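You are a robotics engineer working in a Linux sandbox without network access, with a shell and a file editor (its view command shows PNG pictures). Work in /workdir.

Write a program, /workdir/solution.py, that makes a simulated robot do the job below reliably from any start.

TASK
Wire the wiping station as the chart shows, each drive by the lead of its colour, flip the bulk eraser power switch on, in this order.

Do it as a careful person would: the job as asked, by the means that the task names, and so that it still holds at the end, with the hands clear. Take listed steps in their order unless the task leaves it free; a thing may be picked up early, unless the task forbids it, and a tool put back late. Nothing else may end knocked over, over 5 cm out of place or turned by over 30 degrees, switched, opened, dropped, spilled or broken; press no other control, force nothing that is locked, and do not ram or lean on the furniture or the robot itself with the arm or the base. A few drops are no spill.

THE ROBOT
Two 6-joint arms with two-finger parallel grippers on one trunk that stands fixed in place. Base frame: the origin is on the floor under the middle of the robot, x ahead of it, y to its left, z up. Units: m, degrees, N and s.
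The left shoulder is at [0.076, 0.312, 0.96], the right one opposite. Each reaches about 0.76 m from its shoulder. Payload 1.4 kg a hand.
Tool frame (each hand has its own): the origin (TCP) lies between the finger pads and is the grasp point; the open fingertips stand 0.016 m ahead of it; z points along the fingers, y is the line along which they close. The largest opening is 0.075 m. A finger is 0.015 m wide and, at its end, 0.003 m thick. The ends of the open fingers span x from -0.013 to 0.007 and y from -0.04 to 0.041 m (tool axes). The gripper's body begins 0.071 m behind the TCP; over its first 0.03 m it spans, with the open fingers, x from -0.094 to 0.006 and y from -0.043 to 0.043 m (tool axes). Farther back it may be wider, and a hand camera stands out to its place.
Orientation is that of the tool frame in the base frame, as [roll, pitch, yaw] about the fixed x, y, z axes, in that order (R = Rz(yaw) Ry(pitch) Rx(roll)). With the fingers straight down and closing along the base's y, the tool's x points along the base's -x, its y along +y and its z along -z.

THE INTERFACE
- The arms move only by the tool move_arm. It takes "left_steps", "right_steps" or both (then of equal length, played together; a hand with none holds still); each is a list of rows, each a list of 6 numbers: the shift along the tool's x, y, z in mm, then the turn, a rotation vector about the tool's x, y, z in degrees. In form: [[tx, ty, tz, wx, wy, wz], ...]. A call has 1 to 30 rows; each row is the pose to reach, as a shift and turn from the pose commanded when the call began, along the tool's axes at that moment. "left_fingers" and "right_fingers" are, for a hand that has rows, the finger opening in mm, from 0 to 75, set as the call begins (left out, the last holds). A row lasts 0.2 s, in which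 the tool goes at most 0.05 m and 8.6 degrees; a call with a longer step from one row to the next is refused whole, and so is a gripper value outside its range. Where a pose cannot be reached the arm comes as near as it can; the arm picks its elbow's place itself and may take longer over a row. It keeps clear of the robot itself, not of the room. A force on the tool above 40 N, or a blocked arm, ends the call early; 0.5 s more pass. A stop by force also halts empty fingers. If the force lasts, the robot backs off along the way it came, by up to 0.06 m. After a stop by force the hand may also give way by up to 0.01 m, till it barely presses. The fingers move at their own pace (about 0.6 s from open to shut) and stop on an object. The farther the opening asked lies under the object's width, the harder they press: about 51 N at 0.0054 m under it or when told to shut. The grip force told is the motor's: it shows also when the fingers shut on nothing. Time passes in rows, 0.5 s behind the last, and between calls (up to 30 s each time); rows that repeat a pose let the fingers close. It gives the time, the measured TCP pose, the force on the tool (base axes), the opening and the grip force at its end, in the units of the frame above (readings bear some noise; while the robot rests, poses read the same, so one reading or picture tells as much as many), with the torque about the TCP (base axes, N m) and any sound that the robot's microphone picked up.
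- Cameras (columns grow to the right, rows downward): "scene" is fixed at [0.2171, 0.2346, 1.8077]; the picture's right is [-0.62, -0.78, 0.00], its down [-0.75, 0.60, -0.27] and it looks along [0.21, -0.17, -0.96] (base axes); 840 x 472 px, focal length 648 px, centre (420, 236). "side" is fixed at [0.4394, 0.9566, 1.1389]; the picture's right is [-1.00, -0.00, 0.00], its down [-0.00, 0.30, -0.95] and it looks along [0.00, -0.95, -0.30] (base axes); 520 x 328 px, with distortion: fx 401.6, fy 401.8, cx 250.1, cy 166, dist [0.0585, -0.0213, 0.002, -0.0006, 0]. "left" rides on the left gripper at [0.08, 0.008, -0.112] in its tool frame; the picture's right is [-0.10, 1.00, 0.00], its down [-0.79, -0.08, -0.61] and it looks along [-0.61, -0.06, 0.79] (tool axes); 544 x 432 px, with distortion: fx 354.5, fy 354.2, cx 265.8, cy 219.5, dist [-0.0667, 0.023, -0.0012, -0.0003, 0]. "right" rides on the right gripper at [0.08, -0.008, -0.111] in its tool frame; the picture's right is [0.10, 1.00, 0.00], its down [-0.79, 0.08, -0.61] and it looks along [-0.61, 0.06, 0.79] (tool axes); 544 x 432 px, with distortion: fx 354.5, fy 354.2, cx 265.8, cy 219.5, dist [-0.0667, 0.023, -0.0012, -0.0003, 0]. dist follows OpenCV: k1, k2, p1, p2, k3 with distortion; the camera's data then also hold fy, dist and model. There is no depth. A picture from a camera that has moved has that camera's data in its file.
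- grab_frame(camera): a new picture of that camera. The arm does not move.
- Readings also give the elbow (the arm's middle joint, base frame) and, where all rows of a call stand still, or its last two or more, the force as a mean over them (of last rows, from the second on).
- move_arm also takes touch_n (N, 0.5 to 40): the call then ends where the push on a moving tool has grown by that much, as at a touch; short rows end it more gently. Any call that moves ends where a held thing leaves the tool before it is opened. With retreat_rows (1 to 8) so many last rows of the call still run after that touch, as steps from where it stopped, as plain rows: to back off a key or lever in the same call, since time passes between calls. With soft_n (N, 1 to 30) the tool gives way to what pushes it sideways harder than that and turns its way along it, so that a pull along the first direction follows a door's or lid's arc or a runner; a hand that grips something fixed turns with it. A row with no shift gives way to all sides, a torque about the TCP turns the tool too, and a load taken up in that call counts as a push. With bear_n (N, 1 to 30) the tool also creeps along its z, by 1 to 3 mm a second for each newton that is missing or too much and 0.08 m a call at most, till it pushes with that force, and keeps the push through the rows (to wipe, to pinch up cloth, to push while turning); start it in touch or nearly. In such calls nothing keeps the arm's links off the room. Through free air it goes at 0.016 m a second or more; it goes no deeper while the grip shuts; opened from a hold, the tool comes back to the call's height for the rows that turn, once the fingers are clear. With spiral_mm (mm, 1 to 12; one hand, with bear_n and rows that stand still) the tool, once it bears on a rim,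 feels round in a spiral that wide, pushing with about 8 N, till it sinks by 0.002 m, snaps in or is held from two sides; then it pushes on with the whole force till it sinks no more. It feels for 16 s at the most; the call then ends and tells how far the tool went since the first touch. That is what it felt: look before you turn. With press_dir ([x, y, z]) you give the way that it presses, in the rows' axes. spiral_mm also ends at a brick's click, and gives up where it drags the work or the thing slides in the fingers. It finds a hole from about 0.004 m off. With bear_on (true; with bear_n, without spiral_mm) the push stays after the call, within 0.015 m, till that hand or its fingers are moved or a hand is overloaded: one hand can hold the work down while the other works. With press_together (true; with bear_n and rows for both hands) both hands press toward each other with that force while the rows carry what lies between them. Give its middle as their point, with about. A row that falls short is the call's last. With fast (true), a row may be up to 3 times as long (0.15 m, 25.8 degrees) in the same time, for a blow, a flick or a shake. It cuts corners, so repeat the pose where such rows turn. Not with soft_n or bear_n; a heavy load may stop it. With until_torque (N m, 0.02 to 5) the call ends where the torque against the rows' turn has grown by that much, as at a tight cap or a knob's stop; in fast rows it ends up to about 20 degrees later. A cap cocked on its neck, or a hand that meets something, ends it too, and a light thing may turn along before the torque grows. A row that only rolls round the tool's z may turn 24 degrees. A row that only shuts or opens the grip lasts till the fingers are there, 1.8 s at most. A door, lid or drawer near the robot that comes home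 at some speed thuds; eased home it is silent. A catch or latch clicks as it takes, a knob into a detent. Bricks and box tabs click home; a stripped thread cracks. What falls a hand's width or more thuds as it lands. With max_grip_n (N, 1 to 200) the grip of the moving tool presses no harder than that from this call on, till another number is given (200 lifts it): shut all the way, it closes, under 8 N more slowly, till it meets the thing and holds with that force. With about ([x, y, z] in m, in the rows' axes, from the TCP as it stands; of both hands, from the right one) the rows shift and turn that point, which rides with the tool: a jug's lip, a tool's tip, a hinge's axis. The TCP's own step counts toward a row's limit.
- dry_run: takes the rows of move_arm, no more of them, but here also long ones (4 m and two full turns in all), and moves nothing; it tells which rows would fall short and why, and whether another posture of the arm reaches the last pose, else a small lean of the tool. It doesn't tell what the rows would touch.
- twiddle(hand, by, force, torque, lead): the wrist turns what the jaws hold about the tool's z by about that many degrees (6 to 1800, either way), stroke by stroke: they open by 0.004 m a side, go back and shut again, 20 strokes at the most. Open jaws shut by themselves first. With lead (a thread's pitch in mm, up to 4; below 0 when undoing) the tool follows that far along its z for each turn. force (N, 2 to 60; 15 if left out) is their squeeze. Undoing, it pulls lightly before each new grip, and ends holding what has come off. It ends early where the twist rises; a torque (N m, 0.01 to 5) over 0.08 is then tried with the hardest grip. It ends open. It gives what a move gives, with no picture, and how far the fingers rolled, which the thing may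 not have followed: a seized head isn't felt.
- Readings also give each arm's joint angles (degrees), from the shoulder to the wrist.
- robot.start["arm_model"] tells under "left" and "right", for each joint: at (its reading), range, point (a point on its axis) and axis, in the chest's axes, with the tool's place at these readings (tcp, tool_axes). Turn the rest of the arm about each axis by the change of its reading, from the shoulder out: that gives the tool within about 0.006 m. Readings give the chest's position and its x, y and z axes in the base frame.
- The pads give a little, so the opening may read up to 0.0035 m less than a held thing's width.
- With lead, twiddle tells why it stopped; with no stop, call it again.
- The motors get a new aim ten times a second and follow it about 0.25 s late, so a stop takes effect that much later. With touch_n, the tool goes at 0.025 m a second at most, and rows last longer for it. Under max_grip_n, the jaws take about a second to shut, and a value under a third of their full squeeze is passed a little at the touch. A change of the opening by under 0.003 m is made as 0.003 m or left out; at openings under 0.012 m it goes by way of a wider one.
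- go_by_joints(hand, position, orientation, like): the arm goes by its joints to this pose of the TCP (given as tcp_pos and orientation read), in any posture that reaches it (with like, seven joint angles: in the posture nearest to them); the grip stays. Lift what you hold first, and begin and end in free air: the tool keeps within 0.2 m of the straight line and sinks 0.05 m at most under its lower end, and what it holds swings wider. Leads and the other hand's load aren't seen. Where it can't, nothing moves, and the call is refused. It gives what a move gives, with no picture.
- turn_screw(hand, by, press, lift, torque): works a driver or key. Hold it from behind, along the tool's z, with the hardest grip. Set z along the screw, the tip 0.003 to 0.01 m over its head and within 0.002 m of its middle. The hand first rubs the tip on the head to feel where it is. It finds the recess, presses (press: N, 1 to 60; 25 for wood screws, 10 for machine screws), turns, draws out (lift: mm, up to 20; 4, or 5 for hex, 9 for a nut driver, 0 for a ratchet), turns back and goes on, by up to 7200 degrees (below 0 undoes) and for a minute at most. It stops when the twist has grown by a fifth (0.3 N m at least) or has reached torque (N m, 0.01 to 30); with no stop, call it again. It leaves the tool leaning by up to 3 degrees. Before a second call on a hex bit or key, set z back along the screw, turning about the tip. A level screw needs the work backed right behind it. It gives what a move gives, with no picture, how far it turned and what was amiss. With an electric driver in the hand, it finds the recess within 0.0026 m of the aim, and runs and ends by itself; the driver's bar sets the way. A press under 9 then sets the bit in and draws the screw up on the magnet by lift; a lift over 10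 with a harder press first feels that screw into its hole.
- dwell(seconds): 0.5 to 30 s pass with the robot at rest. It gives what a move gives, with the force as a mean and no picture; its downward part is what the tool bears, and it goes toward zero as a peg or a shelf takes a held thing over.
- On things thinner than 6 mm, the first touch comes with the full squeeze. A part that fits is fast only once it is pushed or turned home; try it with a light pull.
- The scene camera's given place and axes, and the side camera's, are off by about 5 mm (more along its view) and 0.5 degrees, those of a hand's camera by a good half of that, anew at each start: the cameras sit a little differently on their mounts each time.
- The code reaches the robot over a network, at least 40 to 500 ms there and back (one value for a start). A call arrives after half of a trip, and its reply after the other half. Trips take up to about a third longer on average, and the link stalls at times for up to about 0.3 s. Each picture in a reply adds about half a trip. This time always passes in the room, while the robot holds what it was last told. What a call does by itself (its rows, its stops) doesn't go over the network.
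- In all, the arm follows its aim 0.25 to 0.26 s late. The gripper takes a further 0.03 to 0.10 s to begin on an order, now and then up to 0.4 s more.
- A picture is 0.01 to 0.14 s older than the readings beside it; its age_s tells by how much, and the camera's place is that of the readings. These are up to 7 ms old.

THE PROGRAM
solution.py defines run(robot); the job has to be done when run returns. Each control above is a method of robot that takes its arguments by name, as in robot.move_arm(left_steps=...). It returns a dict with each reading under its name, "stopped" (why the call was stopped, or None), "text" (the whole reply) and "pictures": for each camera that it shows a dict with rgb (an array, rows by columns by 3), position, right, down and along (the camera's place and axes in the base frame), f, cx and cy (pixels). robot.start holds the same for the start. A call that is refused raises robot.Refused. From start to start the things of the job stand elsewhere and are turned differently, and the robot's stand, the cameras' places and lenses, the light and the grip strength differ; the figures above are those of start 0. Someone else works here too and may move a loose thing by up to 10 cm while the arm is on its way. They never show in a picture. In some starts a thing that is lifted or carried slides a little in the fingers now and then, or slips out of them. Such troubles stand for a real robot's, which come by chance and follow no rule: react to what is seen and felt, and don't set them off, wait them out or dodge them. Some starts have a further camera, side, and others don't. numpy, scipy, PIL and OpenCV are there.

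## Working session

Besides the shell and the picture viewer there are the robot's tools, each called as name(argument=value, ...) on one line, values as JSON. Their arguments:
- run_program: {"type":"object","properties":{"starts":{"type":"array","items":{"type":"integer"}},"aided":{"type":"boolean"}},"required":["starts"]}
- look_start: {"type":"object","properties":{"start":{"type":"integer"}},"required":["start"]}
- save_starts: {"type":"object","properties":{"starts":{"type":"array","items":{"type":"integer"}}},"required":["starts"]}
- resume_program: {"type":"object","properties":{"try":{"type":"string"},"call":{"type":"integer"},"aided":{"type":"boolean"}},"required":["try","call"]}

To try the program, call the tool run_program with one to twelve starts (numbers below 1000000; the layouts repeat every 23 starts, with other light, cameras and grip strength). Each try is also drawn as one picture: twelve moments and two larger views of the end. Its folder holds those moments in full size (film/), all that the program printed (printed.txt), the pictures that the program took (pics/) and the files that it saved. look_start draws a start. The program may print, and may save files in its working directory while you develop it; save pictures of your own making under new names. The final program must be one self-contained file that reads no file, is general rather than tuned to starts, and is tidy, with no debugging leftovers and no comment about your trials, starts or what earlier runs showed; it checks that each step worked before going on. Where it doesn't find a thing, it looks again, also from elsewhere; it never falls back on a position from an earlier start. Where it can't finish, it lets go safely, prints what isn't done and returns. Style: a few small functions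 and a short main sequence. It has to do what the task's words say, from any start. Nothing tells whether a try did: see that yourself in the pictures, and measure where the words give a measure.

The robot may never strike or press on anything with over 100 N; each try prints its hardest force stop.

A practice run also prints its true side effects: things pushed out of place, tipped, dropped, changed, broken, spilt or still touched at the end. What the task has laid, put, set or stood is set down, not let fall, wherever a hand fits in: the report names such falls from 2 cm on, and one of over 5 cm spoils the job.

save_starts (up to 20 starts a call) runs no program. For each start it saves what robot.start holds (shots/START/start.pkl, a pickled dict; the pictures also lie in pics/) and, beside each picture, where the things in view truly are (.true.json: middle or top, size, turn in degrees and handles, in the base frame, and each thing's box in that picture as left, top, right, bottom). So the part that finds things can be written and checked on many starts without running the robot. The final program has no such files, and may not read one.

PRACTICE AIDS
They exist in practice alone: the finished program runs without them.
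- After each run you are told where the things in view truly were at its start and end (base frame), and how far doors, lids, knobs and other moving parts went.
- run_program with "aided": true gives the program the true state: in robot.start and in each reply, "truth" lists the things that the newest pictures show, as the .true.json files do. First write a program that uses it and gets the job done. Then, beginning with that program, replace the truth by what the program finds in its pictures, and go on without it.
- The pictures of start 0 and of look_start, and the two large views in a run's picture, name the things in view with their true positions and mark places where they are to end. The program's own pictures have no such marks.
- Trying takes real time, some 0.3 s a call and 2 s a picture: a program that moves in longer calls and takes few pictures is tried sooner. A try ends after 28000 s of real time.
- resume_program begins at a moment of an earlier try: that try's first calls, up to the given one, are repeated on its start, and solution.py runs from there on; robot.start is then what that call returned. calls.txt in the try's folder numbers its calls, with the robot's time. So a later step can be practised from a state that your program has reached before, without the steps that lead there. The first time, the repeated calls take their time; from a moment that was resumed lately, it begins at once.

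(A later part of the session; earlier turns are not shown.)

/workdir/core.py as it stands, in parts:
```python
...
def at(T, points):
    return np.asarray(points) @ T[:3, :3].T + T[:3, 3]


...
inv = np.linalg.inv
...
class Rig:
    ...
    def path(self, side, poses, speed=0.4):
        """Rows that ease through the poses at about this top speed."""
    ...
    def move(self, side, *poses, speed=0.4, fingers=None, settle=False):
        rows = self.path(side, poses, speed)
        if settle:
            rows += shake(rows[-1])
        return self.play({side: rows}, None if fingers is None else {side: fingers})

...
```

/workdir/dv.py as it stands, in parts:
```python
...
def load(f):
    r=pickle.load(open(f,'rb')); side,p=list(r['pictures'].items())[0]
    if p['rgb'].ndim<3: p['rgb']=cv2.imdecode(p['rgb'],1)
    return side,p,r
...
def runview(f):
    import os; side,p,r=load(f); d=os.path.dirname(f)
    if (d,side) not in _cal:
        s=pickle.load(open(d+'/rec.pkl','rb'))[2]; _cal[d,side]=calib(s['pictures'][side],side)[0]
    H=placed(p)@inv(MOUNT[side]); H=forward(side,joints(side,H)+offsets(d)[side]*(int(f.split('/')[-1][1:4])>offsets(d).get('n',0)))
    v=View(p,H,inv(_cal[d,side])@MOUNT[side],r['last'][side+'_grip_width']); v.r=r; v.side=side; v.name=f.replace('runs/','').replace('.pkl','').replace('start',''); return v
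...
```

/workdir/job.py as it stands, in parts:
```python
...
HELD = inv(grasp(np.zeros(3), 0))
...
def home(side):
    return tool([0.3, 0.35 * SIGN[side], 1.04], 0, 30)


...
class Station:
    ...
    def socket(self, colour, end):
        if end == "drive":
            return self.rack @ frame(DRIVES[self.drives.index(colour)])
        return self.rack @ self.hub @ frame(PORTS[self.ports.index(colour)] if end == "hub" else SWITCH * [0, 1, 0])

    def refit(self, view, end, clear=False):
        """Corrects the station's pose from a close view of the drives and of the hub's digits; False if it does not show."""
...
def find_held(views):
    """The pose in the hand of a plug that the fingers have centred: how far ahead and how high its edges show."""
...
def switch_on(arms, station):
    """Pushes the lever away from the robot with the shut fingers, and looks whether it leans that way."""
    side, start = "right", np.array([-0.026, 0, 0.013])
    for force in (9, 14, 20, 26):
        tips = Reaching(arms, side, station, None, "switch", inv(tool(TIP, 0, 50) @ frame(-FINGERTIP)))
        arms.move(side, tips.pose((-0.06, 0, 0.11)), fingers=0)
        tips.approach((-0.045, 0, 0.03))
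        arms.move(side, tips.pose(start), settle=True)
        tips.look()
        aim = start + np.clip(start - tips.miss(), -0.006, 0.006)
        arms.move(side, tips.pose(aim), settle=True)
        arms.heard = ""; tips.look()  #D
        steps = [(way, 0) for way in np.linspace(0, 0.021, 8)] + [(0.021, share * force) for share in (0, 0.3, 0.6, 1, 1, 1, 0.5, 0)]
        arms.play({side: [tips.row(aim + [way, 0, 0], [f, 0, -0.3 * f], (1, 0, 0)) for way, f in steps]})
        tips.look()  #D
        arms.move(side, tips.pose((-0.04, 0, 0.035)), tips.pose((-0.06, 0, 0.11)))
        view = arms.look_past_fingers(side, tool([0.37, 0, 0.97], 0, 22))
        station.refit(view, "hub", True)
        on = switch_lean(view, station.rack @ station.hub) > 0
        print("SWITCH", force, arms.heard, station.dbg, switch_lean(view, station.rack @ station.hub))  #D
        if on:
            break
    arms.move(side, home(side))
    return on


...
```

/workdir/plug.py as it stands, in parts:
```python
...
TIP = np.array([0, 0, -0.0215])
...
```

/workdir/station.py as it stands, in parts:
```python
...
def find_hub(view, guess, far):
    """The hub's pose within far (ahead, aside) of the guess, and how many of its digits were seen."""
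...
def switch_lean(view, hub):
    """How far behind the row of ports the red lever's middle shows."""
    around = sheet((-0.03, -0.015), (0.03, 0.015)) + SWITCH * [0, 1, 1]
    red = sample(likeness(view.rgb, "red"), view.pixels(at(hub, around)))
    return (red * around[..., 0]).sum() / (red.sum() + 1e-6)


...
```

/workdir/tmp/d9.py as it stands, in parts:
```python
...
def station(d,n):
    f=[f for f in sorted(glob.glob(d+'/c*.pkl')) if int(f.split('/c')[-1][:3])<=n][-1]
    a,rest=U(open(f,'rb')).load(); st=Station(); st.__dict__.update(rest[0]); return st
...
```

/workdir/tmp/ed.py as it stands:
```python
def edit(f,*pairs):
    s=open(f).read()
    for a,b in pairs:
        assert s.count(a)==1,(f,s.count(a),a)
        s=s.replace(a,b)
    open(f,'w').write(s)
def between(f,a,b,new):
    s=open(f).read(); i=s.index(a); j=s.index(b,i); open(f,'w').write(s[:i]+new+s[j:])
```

```bash
cd /workdir && python3 - <<'E'
import sys; sys.path.insert(0,'tmp')
from ed import *
edit('job.py',('''        station.refit(view, "hub", True)
        on = switch_lean(view, station.rack @ station.hub) > 0
        print("SWITCH", force, arms.heard, station.dbg, switch_lean(view, station.rack @ station.hub))  #D
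        if on:
            break
    arms.move(side, home(side))
    return on
''','''        station.refit(view, "drive", True)
        lean = switch_lean(view, find_hub(view, station.rack @ station.hub, (0.03, 0.018))[0])
        print("SWITCH", force, arms.heard, station.dbg, lean)  #D
        if lean > 0:
            break
    arms.move(side, home(side))
    return lean > 0
'''))
E
cat > tmp/d10.py <<'E'
import sys,re; sys.path.insert(0,'/workdir'); sys.path.insert(0,'/workdir/tmp')
from d9 import *
num=lambda s:np.array(re.findall(r'-?\d+\.?\d*(?:e-?\d+)?',s),float)
out=[]
for k in sys.argv[2:]:
    d=f'runs/025_start{k}'; st=station(d,30); G=[]
    for l in open(d+'/log.txt'):
        m=re.match(r'\s+(\w+) (drive|hub) (\d+_(\w)(\w+)) q .*miss (\[.*?\]) .*TRUE (\[.*?\]) y\S+ t(\d+)',l)
        if not m or m[5]=='unplug': continue
        if k=='3' and int(m[3][:3])>350: break
        v=runview(f'{d}/p{m[3]}.pkl'); st.refit(v,m[2],m[5]=='gauge')
        if m[5]=='gauge':
            G.append(v)
            if len(G)==2: held=find_held(G); G=[]; i=0
            out.append((k,m[3],m[1],m[2],'gauge',st.dbg)); continue
        miss=at(inv(st.socket(m[1],m[2]))@v.hand@held,TIP)*1e3
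        out.append((k,m[3],m[1],m[2],m[5],st.dbg,i,miss,num(m[6]),num(m[7])[2],int(m[8]),(inv(HELD)@held)[:3,3]*1e3)); i+=1
pickle.dump(out,open(sys.argv[1],'wb'))
E
(OMP_NUM_THREADS=1 python3 tmp/d10.py tmp/rp1.pkl 1 2 3 4 5 & OMP_NUM_THREADS=1 python3 tmp/d10.py tmp/rp2.pkl 6 7 10 11 12 14; wait)
cat > tmp/d11.py <<'E'
import pickle,numpy as np,re
np.set_printoptions(precision=1,suppress=True,linewidth=170)
O=pickle.load(open('tmp/rp1.pkl','rb'))+pickle.load(open('tmp/rp2.pkl','rb'))
top={'drive':.8655,'hub':.790}
for e in top:
    A=[o for o in O if o[3]==e and o[4]!='gauge']
    ins=lambda o:top[e]-o[9]>=.0022
    F=np.array([o[7] for o in A if o[4]=='land' and not ins(o) and o[10]<8]); print(e,'landed z',len(F),np.percentile(F[:,2],[0,2,10,50,90,98,100]))
    F=np.array([o[7] for o in A if ins(o) and o[4]!='seat']); print(e,'in',len(F),*[np.percentile(F[:,k],[0,3,10,50,90,97,100]) for k in range(3)],sep='\n   ')
    for o in A:
        if o[4]!='seat' and (not ins(o) and o[7][2]<-1.3 or ins(o) and (abs(o[7][0])>4 or abs(o[7][1])>1.5 or o[7][2]>-1.8)): print('  ',o[0],o[1],o[2],'IN' if ins(o) else 'out',o[7],'old',o[8],o[9],'t',o[10],'held',o[11],o[5])
G=[o for o in O if o[4]=='gauge' and o[3]=='hub']
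for o in G:
    m=re.search(r'n(\d) \[(.*)\]$',o[5]); c=np.array(m[2].split(),float)
    if int(m[1])>=3 and abs(c).max()>2.5: print(o[0],o[1],o[2],o[5])
E
python3 tmp/d11.py
```

```text
drive landed z 107 [-1.7 -1.5  0.1  0.3  0.4  0.5  0.5]
drive
   in
   52
   [-12.1  -3.8  -2.4  -1.4  -0.2  15.3  16.7]
   [-0.6 -0.3 -0.2  0.1  0.3  1.2  2.6]
   [-5.2 -4.7 -4.4 -3.4 -2.2 -2.  -1.8]
   2 367_ldraw_back blue IN [ 1.   0.2 -1.8] old [ 4.9  0.3 -2. ] 0.863 t 3 held [-11.    0.   -4.4] 0.76 [575.8  71.7 844.2] [ 0.1 -0.  -3.5]
   5 189_lland blue out [-3.   0.6 -1.7] old [ 5.1  0.6 -1.9] 0.864 t 2 held [-17.   0.   4.] 0.93 [575.2  67.7 844.1] [0.  0.3 8.8]
   5 201_lland blue out [-2.8  0.7 -1.7] old [ 5.3  0.7 -1.9] 0.864 t 3 held [-17.   0.   4.] 0.92 [575.6  68.1 843.8] [0.1 0.4 8.8]
   5 213_lland blue out [-2.6  0.1 -1.4] old [ 5.5  0.1 -1.7] 0.864 t 3 held [-17.    0.    4.3] 0.95 [575.4  67.8 844.1] [0.1 0.3 8.9]
   5 236_lland blue IN [15.   2.2 -2.2] old [ 7.   2.2 -6.3] 0.862 t 33 held [ 8.   0.  -5.6] 0.95 [575.4  67.9 844.4] [0.  0.4 8.8]
   5 248_lland blue IN [15.7  2.6 -2.2] old [ 6.7  2.7 -6.9] 0.863 t 33 held [ 9.   0.  -5.6] 0.94 [575.3  67.3 844.2] [0.  0.4 8.8]
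   5 258_lland blue IN [16.7  0.3 -2.2] old [ 8.6  0.4 -7.8] 0.863 t 33 held [ 8.   0.  -5.6] 0.95 [575.8  67.7 844.2] [0.  0.4 8.7]
   10 207_ldraw_back red out [-34.1   0.9  -1.8] old [-5.6  1.2 -2.2] 0.864 t 3 held [-20.    0.    8.2] 0.90 [582.   70.3 841.6] [0.5 0.5 2.8]
   10 234_ldraw_back red out [-34.8   2.3  -1.4] old [-6.4  2.9 -2. ] 0.864 t 4 held [-20.    0.    8.5] 0.88 [581.4  69.3 841.5] [0.5 0.5 2.7]
   10 253_lland red out [-25.5  -0.4  -1.5] old [ 2.8 -0.4 -1.8] 0.864 t 5 held [-20.    0.    8.5] 0.90 [581.7  69.2 841.9] [0.6 0.8 2.7]
   12 460_lland blue out [ 9.7  4.7 -1.5] old [ 5.8  4.7 -5.8] 0.864 t 27 held [ 4.   0.  -6.5] 0.83 [580.4  76.1 843.5] [0.  0.3 6.4]
   12 462_lland blue out [ 9.8  0.1 -1.6] old [ 5.9  0.1 -5.9] 0.864 t 27 held [ 4.   0.  -6.5] 0.86 [581.4  77.6 843.6] [0.  0.3 6.5]
   12 479_lland blue IN [-12.1  -0.6  -4.8] old [ 7.1 -0.6 -7. ] 0.855 t 69 held [-19.    0.    4.9] 0.79 [581.2  77.2 843.5] [-0.   0.3  6.5]
hub landed z 87 [-2.8 -1.6 -0.9 -0.2  0.1  0.3  1. ]
hub
   in
   62
   [-6.6 -5.  -2.9 -0.4 19.1 22.1 23.4]
   [-1.9 -1.3 -0.7  0.2  2.7  3.5  5.9]
   [-13.1 -13.  -12.2  -3.7  -2.3  -2.2  -2. ]
   1 162_rdraw_back blue IN [-4.7  0.3 -2.9] old [-4.5  0.2 -2.9] 0.787 t 6 held [ 5.   0.  -9.5] 0.83 [562.   55.5 839.8] [0.3 0.6 2. ] n3 [ 0.2 -0.   0.1]
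   1 179_rland blue IN [ 21.    1.8 -12.3] old [8.  1.7 3.6] 0.78 t 66 held [14.   0.  -2.3] 0.85 [561.1  55.6 840.5] [ 0.3 -0.1  1.7] n1 [0.7 0.2 0.3]
   1 181_rdraw_back blue IN [ 12.7   5.9 -12.3] old [-2.1  4.4  5.4] 0.78 t 66 held [14.   0.  -2.3] 0.83 [561.7  55.2 840. ] [0.3 0.1 1.8] n0 [ 0.1 -1.4  0.1]
   1 183_rland blue IN [ 23.4   0.5 -12.9] old [7.9 0.3 4.7] 0.78 t 66 held [14.   0.  -2.3] 0.83 [560.3  56.8 840.5] [0.3 0.3 1.8] n0 [-1.  -0.1  0.1]
   1 185_rdraw_back blue IN [  8.6   3.9 -12.9] old [-5.4  3.9  4.2] 0.78 t 66 held [14.   0.  -2.3] 0.83 [561.3  55.4 840. ] [0.4 0.  1.8] n1 [0.1 0.1 0.9]
   1 187_rland blue IN [ 22.    2.4 -13.1] old [7.  2.  3.1] 0.78 t 66 held [14.   0.  -2.3] 0.85 [561.   56.1 840.6] [0.3 0.2 1.8] n2 [-1.5 -0.7  0.5]
   1 189_rland blue IN [ 22.5   2.3 -13. ] old [7.3 1.3 3.6] 0.78 t 66 held [14.   0.  -2.3] 0.83 [561.5  55.9 840.4] [0.3 0.3 1.7] n2 [-0.8 -0.9  0.4]
   1 191_rdraw_back blue IN [  9.7   3.4 -12.8] old [-4.6  2.9  4.3] 0.78 t 66 held [14.   0.  -2.3] 0.82 [561.2  55.7 840. ] [0.4 0.  1.8] n1 [-0.1 -0.3  0.8]
   1 193_rland blue IN [ 20.3   0.4 -11.6] old [6.3 0.1 4.9] 0.78 t 65 held [14.   0.  -2.3] 0.82 [560.1  56.8 840.4] [ 0.4 -0.3  1.8] n0 [0. 0. 0.]
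   1 195_rdraw_back blue IN [  9.2   2.8 -11.8] old [-4.9  2.6  6. ] 0.78 t 66 held [14.   0.  -2.3] 0.84 [560.7  55.4 840. ] [ 0.4 -0.1  1.8] n0 [0. 0. 0.]
   1 202_rland blue IN [20.5 -1.9 -7. ] old [ 9.3 -1.1  2.5] 0.78 t 65 held [11.   0.   3.4] 0.85 [560.7  56.1 840.4] [0.4 0.2 1.8] n0 [-0.2  0.6  0.2]
   1 204_rdraw_back blue IN [ 6.8  2.  -6.7] old [-5.3  1.5  4.6] 0.78 t 66 held [11.   0.   3.4] 0.85 [561.6  55.4 840.4] [0.3 0.2 1.8] n1 [-0.2 -0.5  0.1]
   1 206_rland blue IN [17.4 -0.5 -6.7] old [ 5.9 -0.6  4.1] 0.78 t 65 held [11.   0.   3.4] 0.83 [560.7  56.2 840.5] [0.4 0.1 1.9] n0 [0. 0. 0.]
   1 208_rdraw_back blue IN [ 7.1  2.7 -6.3] old [-4.5  2.6  5.2] 0.78 t 66 held [11.   0.   3.4] 0.83 [561.6  55.6 840.1] [0.4 0.1 1.9] n0 [0. 0. 0.]
   1 210_rland blue IN [17.7  0.1 -6.1] old [6.8 0.5 2.5] 0.78 t 65 held [11.   0.   3.4] 0.80 [560.3  56.  840.7] [ 0.4 -0.2  1.8] n0 [0. 0. 0.]
   1 212_rdraw_back blue IN [ 7.   3.3 -6.5] old [-4.   3.9  3. ] 0.78 t 65 held [11.   0.   3.4] 0.85 [561.5  55.4 840.1] [0.3 0.2 1.8] n0 [ 0.1 -0.6  0. ]
   1 214_rland blue IN [19.3 -1.  -6.6] old [ 8.1 -1.4  2.6] 0.78 t 65 held [11.   0.   3.4] 0.83 [561.2  56.1 840.7] [0.4 0.1 1.9] n0 [0. 0. 0.]
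   1 216_rdraw_back blue IN [ 6.   1.8 -5.1] old [-4.7  1.8  2.9] 0.78 t 65 held [11.   0.   3.4] 0.84 [561.3  55.3 840.2] [ 0.4 -0.5  1.8] n0 [0. 0. 0.]
   1 218_rland blue IN [17.5 -0.6 -5.8] old [ 6.9 -0.1  2.5] 0.78 t 65 held [11.   0.   3.4] 0.84 [559.9  56.6 840.5] [ 0.4 -0.4  1.8] n0 [0. 0. 0.]
   1 220_rdraw_back blue IN [ 6.   2.9 -6.1] old [-5.3  2.8  3.5] 0.78 t 65 held [11.   0.   3.4] 0.84 [561.3  55.3 840.3] [ 0.4 -0.   1.9] n0 [0. 0. 0.]
   2 293_rdraw_back white IN [-6.6 -0.5 -3.6] old [-2.2 -0.5 -4.5] 0.787 t 5 held [-5.  0. -2.] 0.70 [579.1  69.8 842.9] [ 0.2  1.  -3.2] n0 [0. 0. 0.]
   7 287_rland yellow out [-8.5 -0.7 -1.8] old [ 9.2 -0.6 -0.8] 0.79 t 2 held [-9.   0.   1.3] 0.70 [546.4  28.2 845.5] [ 0.4  1.1 -2.3] n0 [0. 0. 0.]
   7 307_rland yellow out [-0.  -1.9 -2.8] old [ 9.4 -1.2 -1.8] 0.788 t 2 held [-9.   0.   1.6] 0.74 [547.6  26.7 845.5] [ 0.5  1.  -2.6] n0 [0.1 1.1 0. ]
   10 318_rland red out [-7.1 -1.4 -1.5] old [ 8.1 -1.7 -4.6] 0.79 t 1 held [-15.    0.   -6.5] 0.75 [582.5  69.3 846.5] [-0.  1.  2.] n0 [0. 0. 0.]
   10 380_rland red out [ 6.9  2.8 -1.5] old [21.9  2.4 -1.5] 0.788 t 27 held [-15.    0.  -10.4] 0.79 [585.5  70.2 847.1] [ 0.   0.1 -0. ] n3 [-4.1 -5.  -0.1]
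   10 382_rland red IN [-6.4  0.6 -2.2] old [ 8.6  0.2 -2.2] 0.787 t 25 held [-15.    0.  -10.4] 0.88 [584.9  71.2 847.2] [0.1 0.  0. ] n3 [-4.2 -5.   0. ]
   10 399_rland red out [-9.1 -4.4 -1.4] old [ 7.9 -4.6 -1.6] 0.788 t 26 held [-17.    0.  -10.4] 0.83 [585.4  70.6 846.6] [0.1 0.6 0.1] n3 [ 0.1  0.2 -0.9]
   10 401_rland red out [-11.9   0.5  -1.5] old [ 5.2  0.2 -1.7] 0.788 t 25 held [-17.    0.  -10.4] 0.77 [585.7  70.8 846.9] [ 0.1  0.3 -0. ] n3 [-0.2 -0.  -0.5]
   10 410_rland red IN [-4.4  0.3 -2. ] old [ 9.6  0.  -2.7] 0.787 t 25 held [-14.    0.  -10.1] 0.80 [585.5  70.6 846.9] [-0.  -0.2  0.5] n3 [-0.1  1.   0.6]
   11 268_rdraw_back yellow out [-2.5  3.9 -1.3] old [-0.6  3.  -1.4] 0.789 t 2 held [-8.   0.   0.7] 0.90 [560.3  34.4 846.2] [0.1 0.7 3.3] n0 [0. 0. 0.]
2 207_rgauge red 0.76 [578.8  68.8 845.6] [ 0.4  0.1 -3.8] n5 [-2.8 -0.7  0. ]
3 200_rgauge blue 0.96 [574.2  51.7 845.9] [ 0.3  0.5 -7.2] n4 [-2.9 -0.2 -0.5]
4 387_lgauge blue 0.71 [594.7  43.6 845.4] [ 0.  -0.1  5.9] n4 [-16.  -11.3  -0.2]
10 395_rgauge red 0.86 [586.2  69.5 848.9] [ 0.1 -0.1 -0.3] n3 [-3.9 -4.8  0.1]
```

```bash
cd /workdir && ls && wc -l *.py
```

```text
__pycache__
assemble.py
chart.py
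core.py
dev.py
dev2.py
dev3.py
devx.py
dv.py
job.py
kin.py
leads.py
old
pics
plug.py
runs
shots
solution.py
start0
station.py
tmp
vis.py
    17 assemble.py
    32 chart.py
   177 core.py
    40 dev.py
    65 dev2.py
     9 dev3.py
    47 devx.py
    93 dv.py
   654 job.py
    45 kin.py
   109 leads.py
    90 plug.py
  1309 solution.py
    94 station.py
   138 vis.py
  2919 total
```

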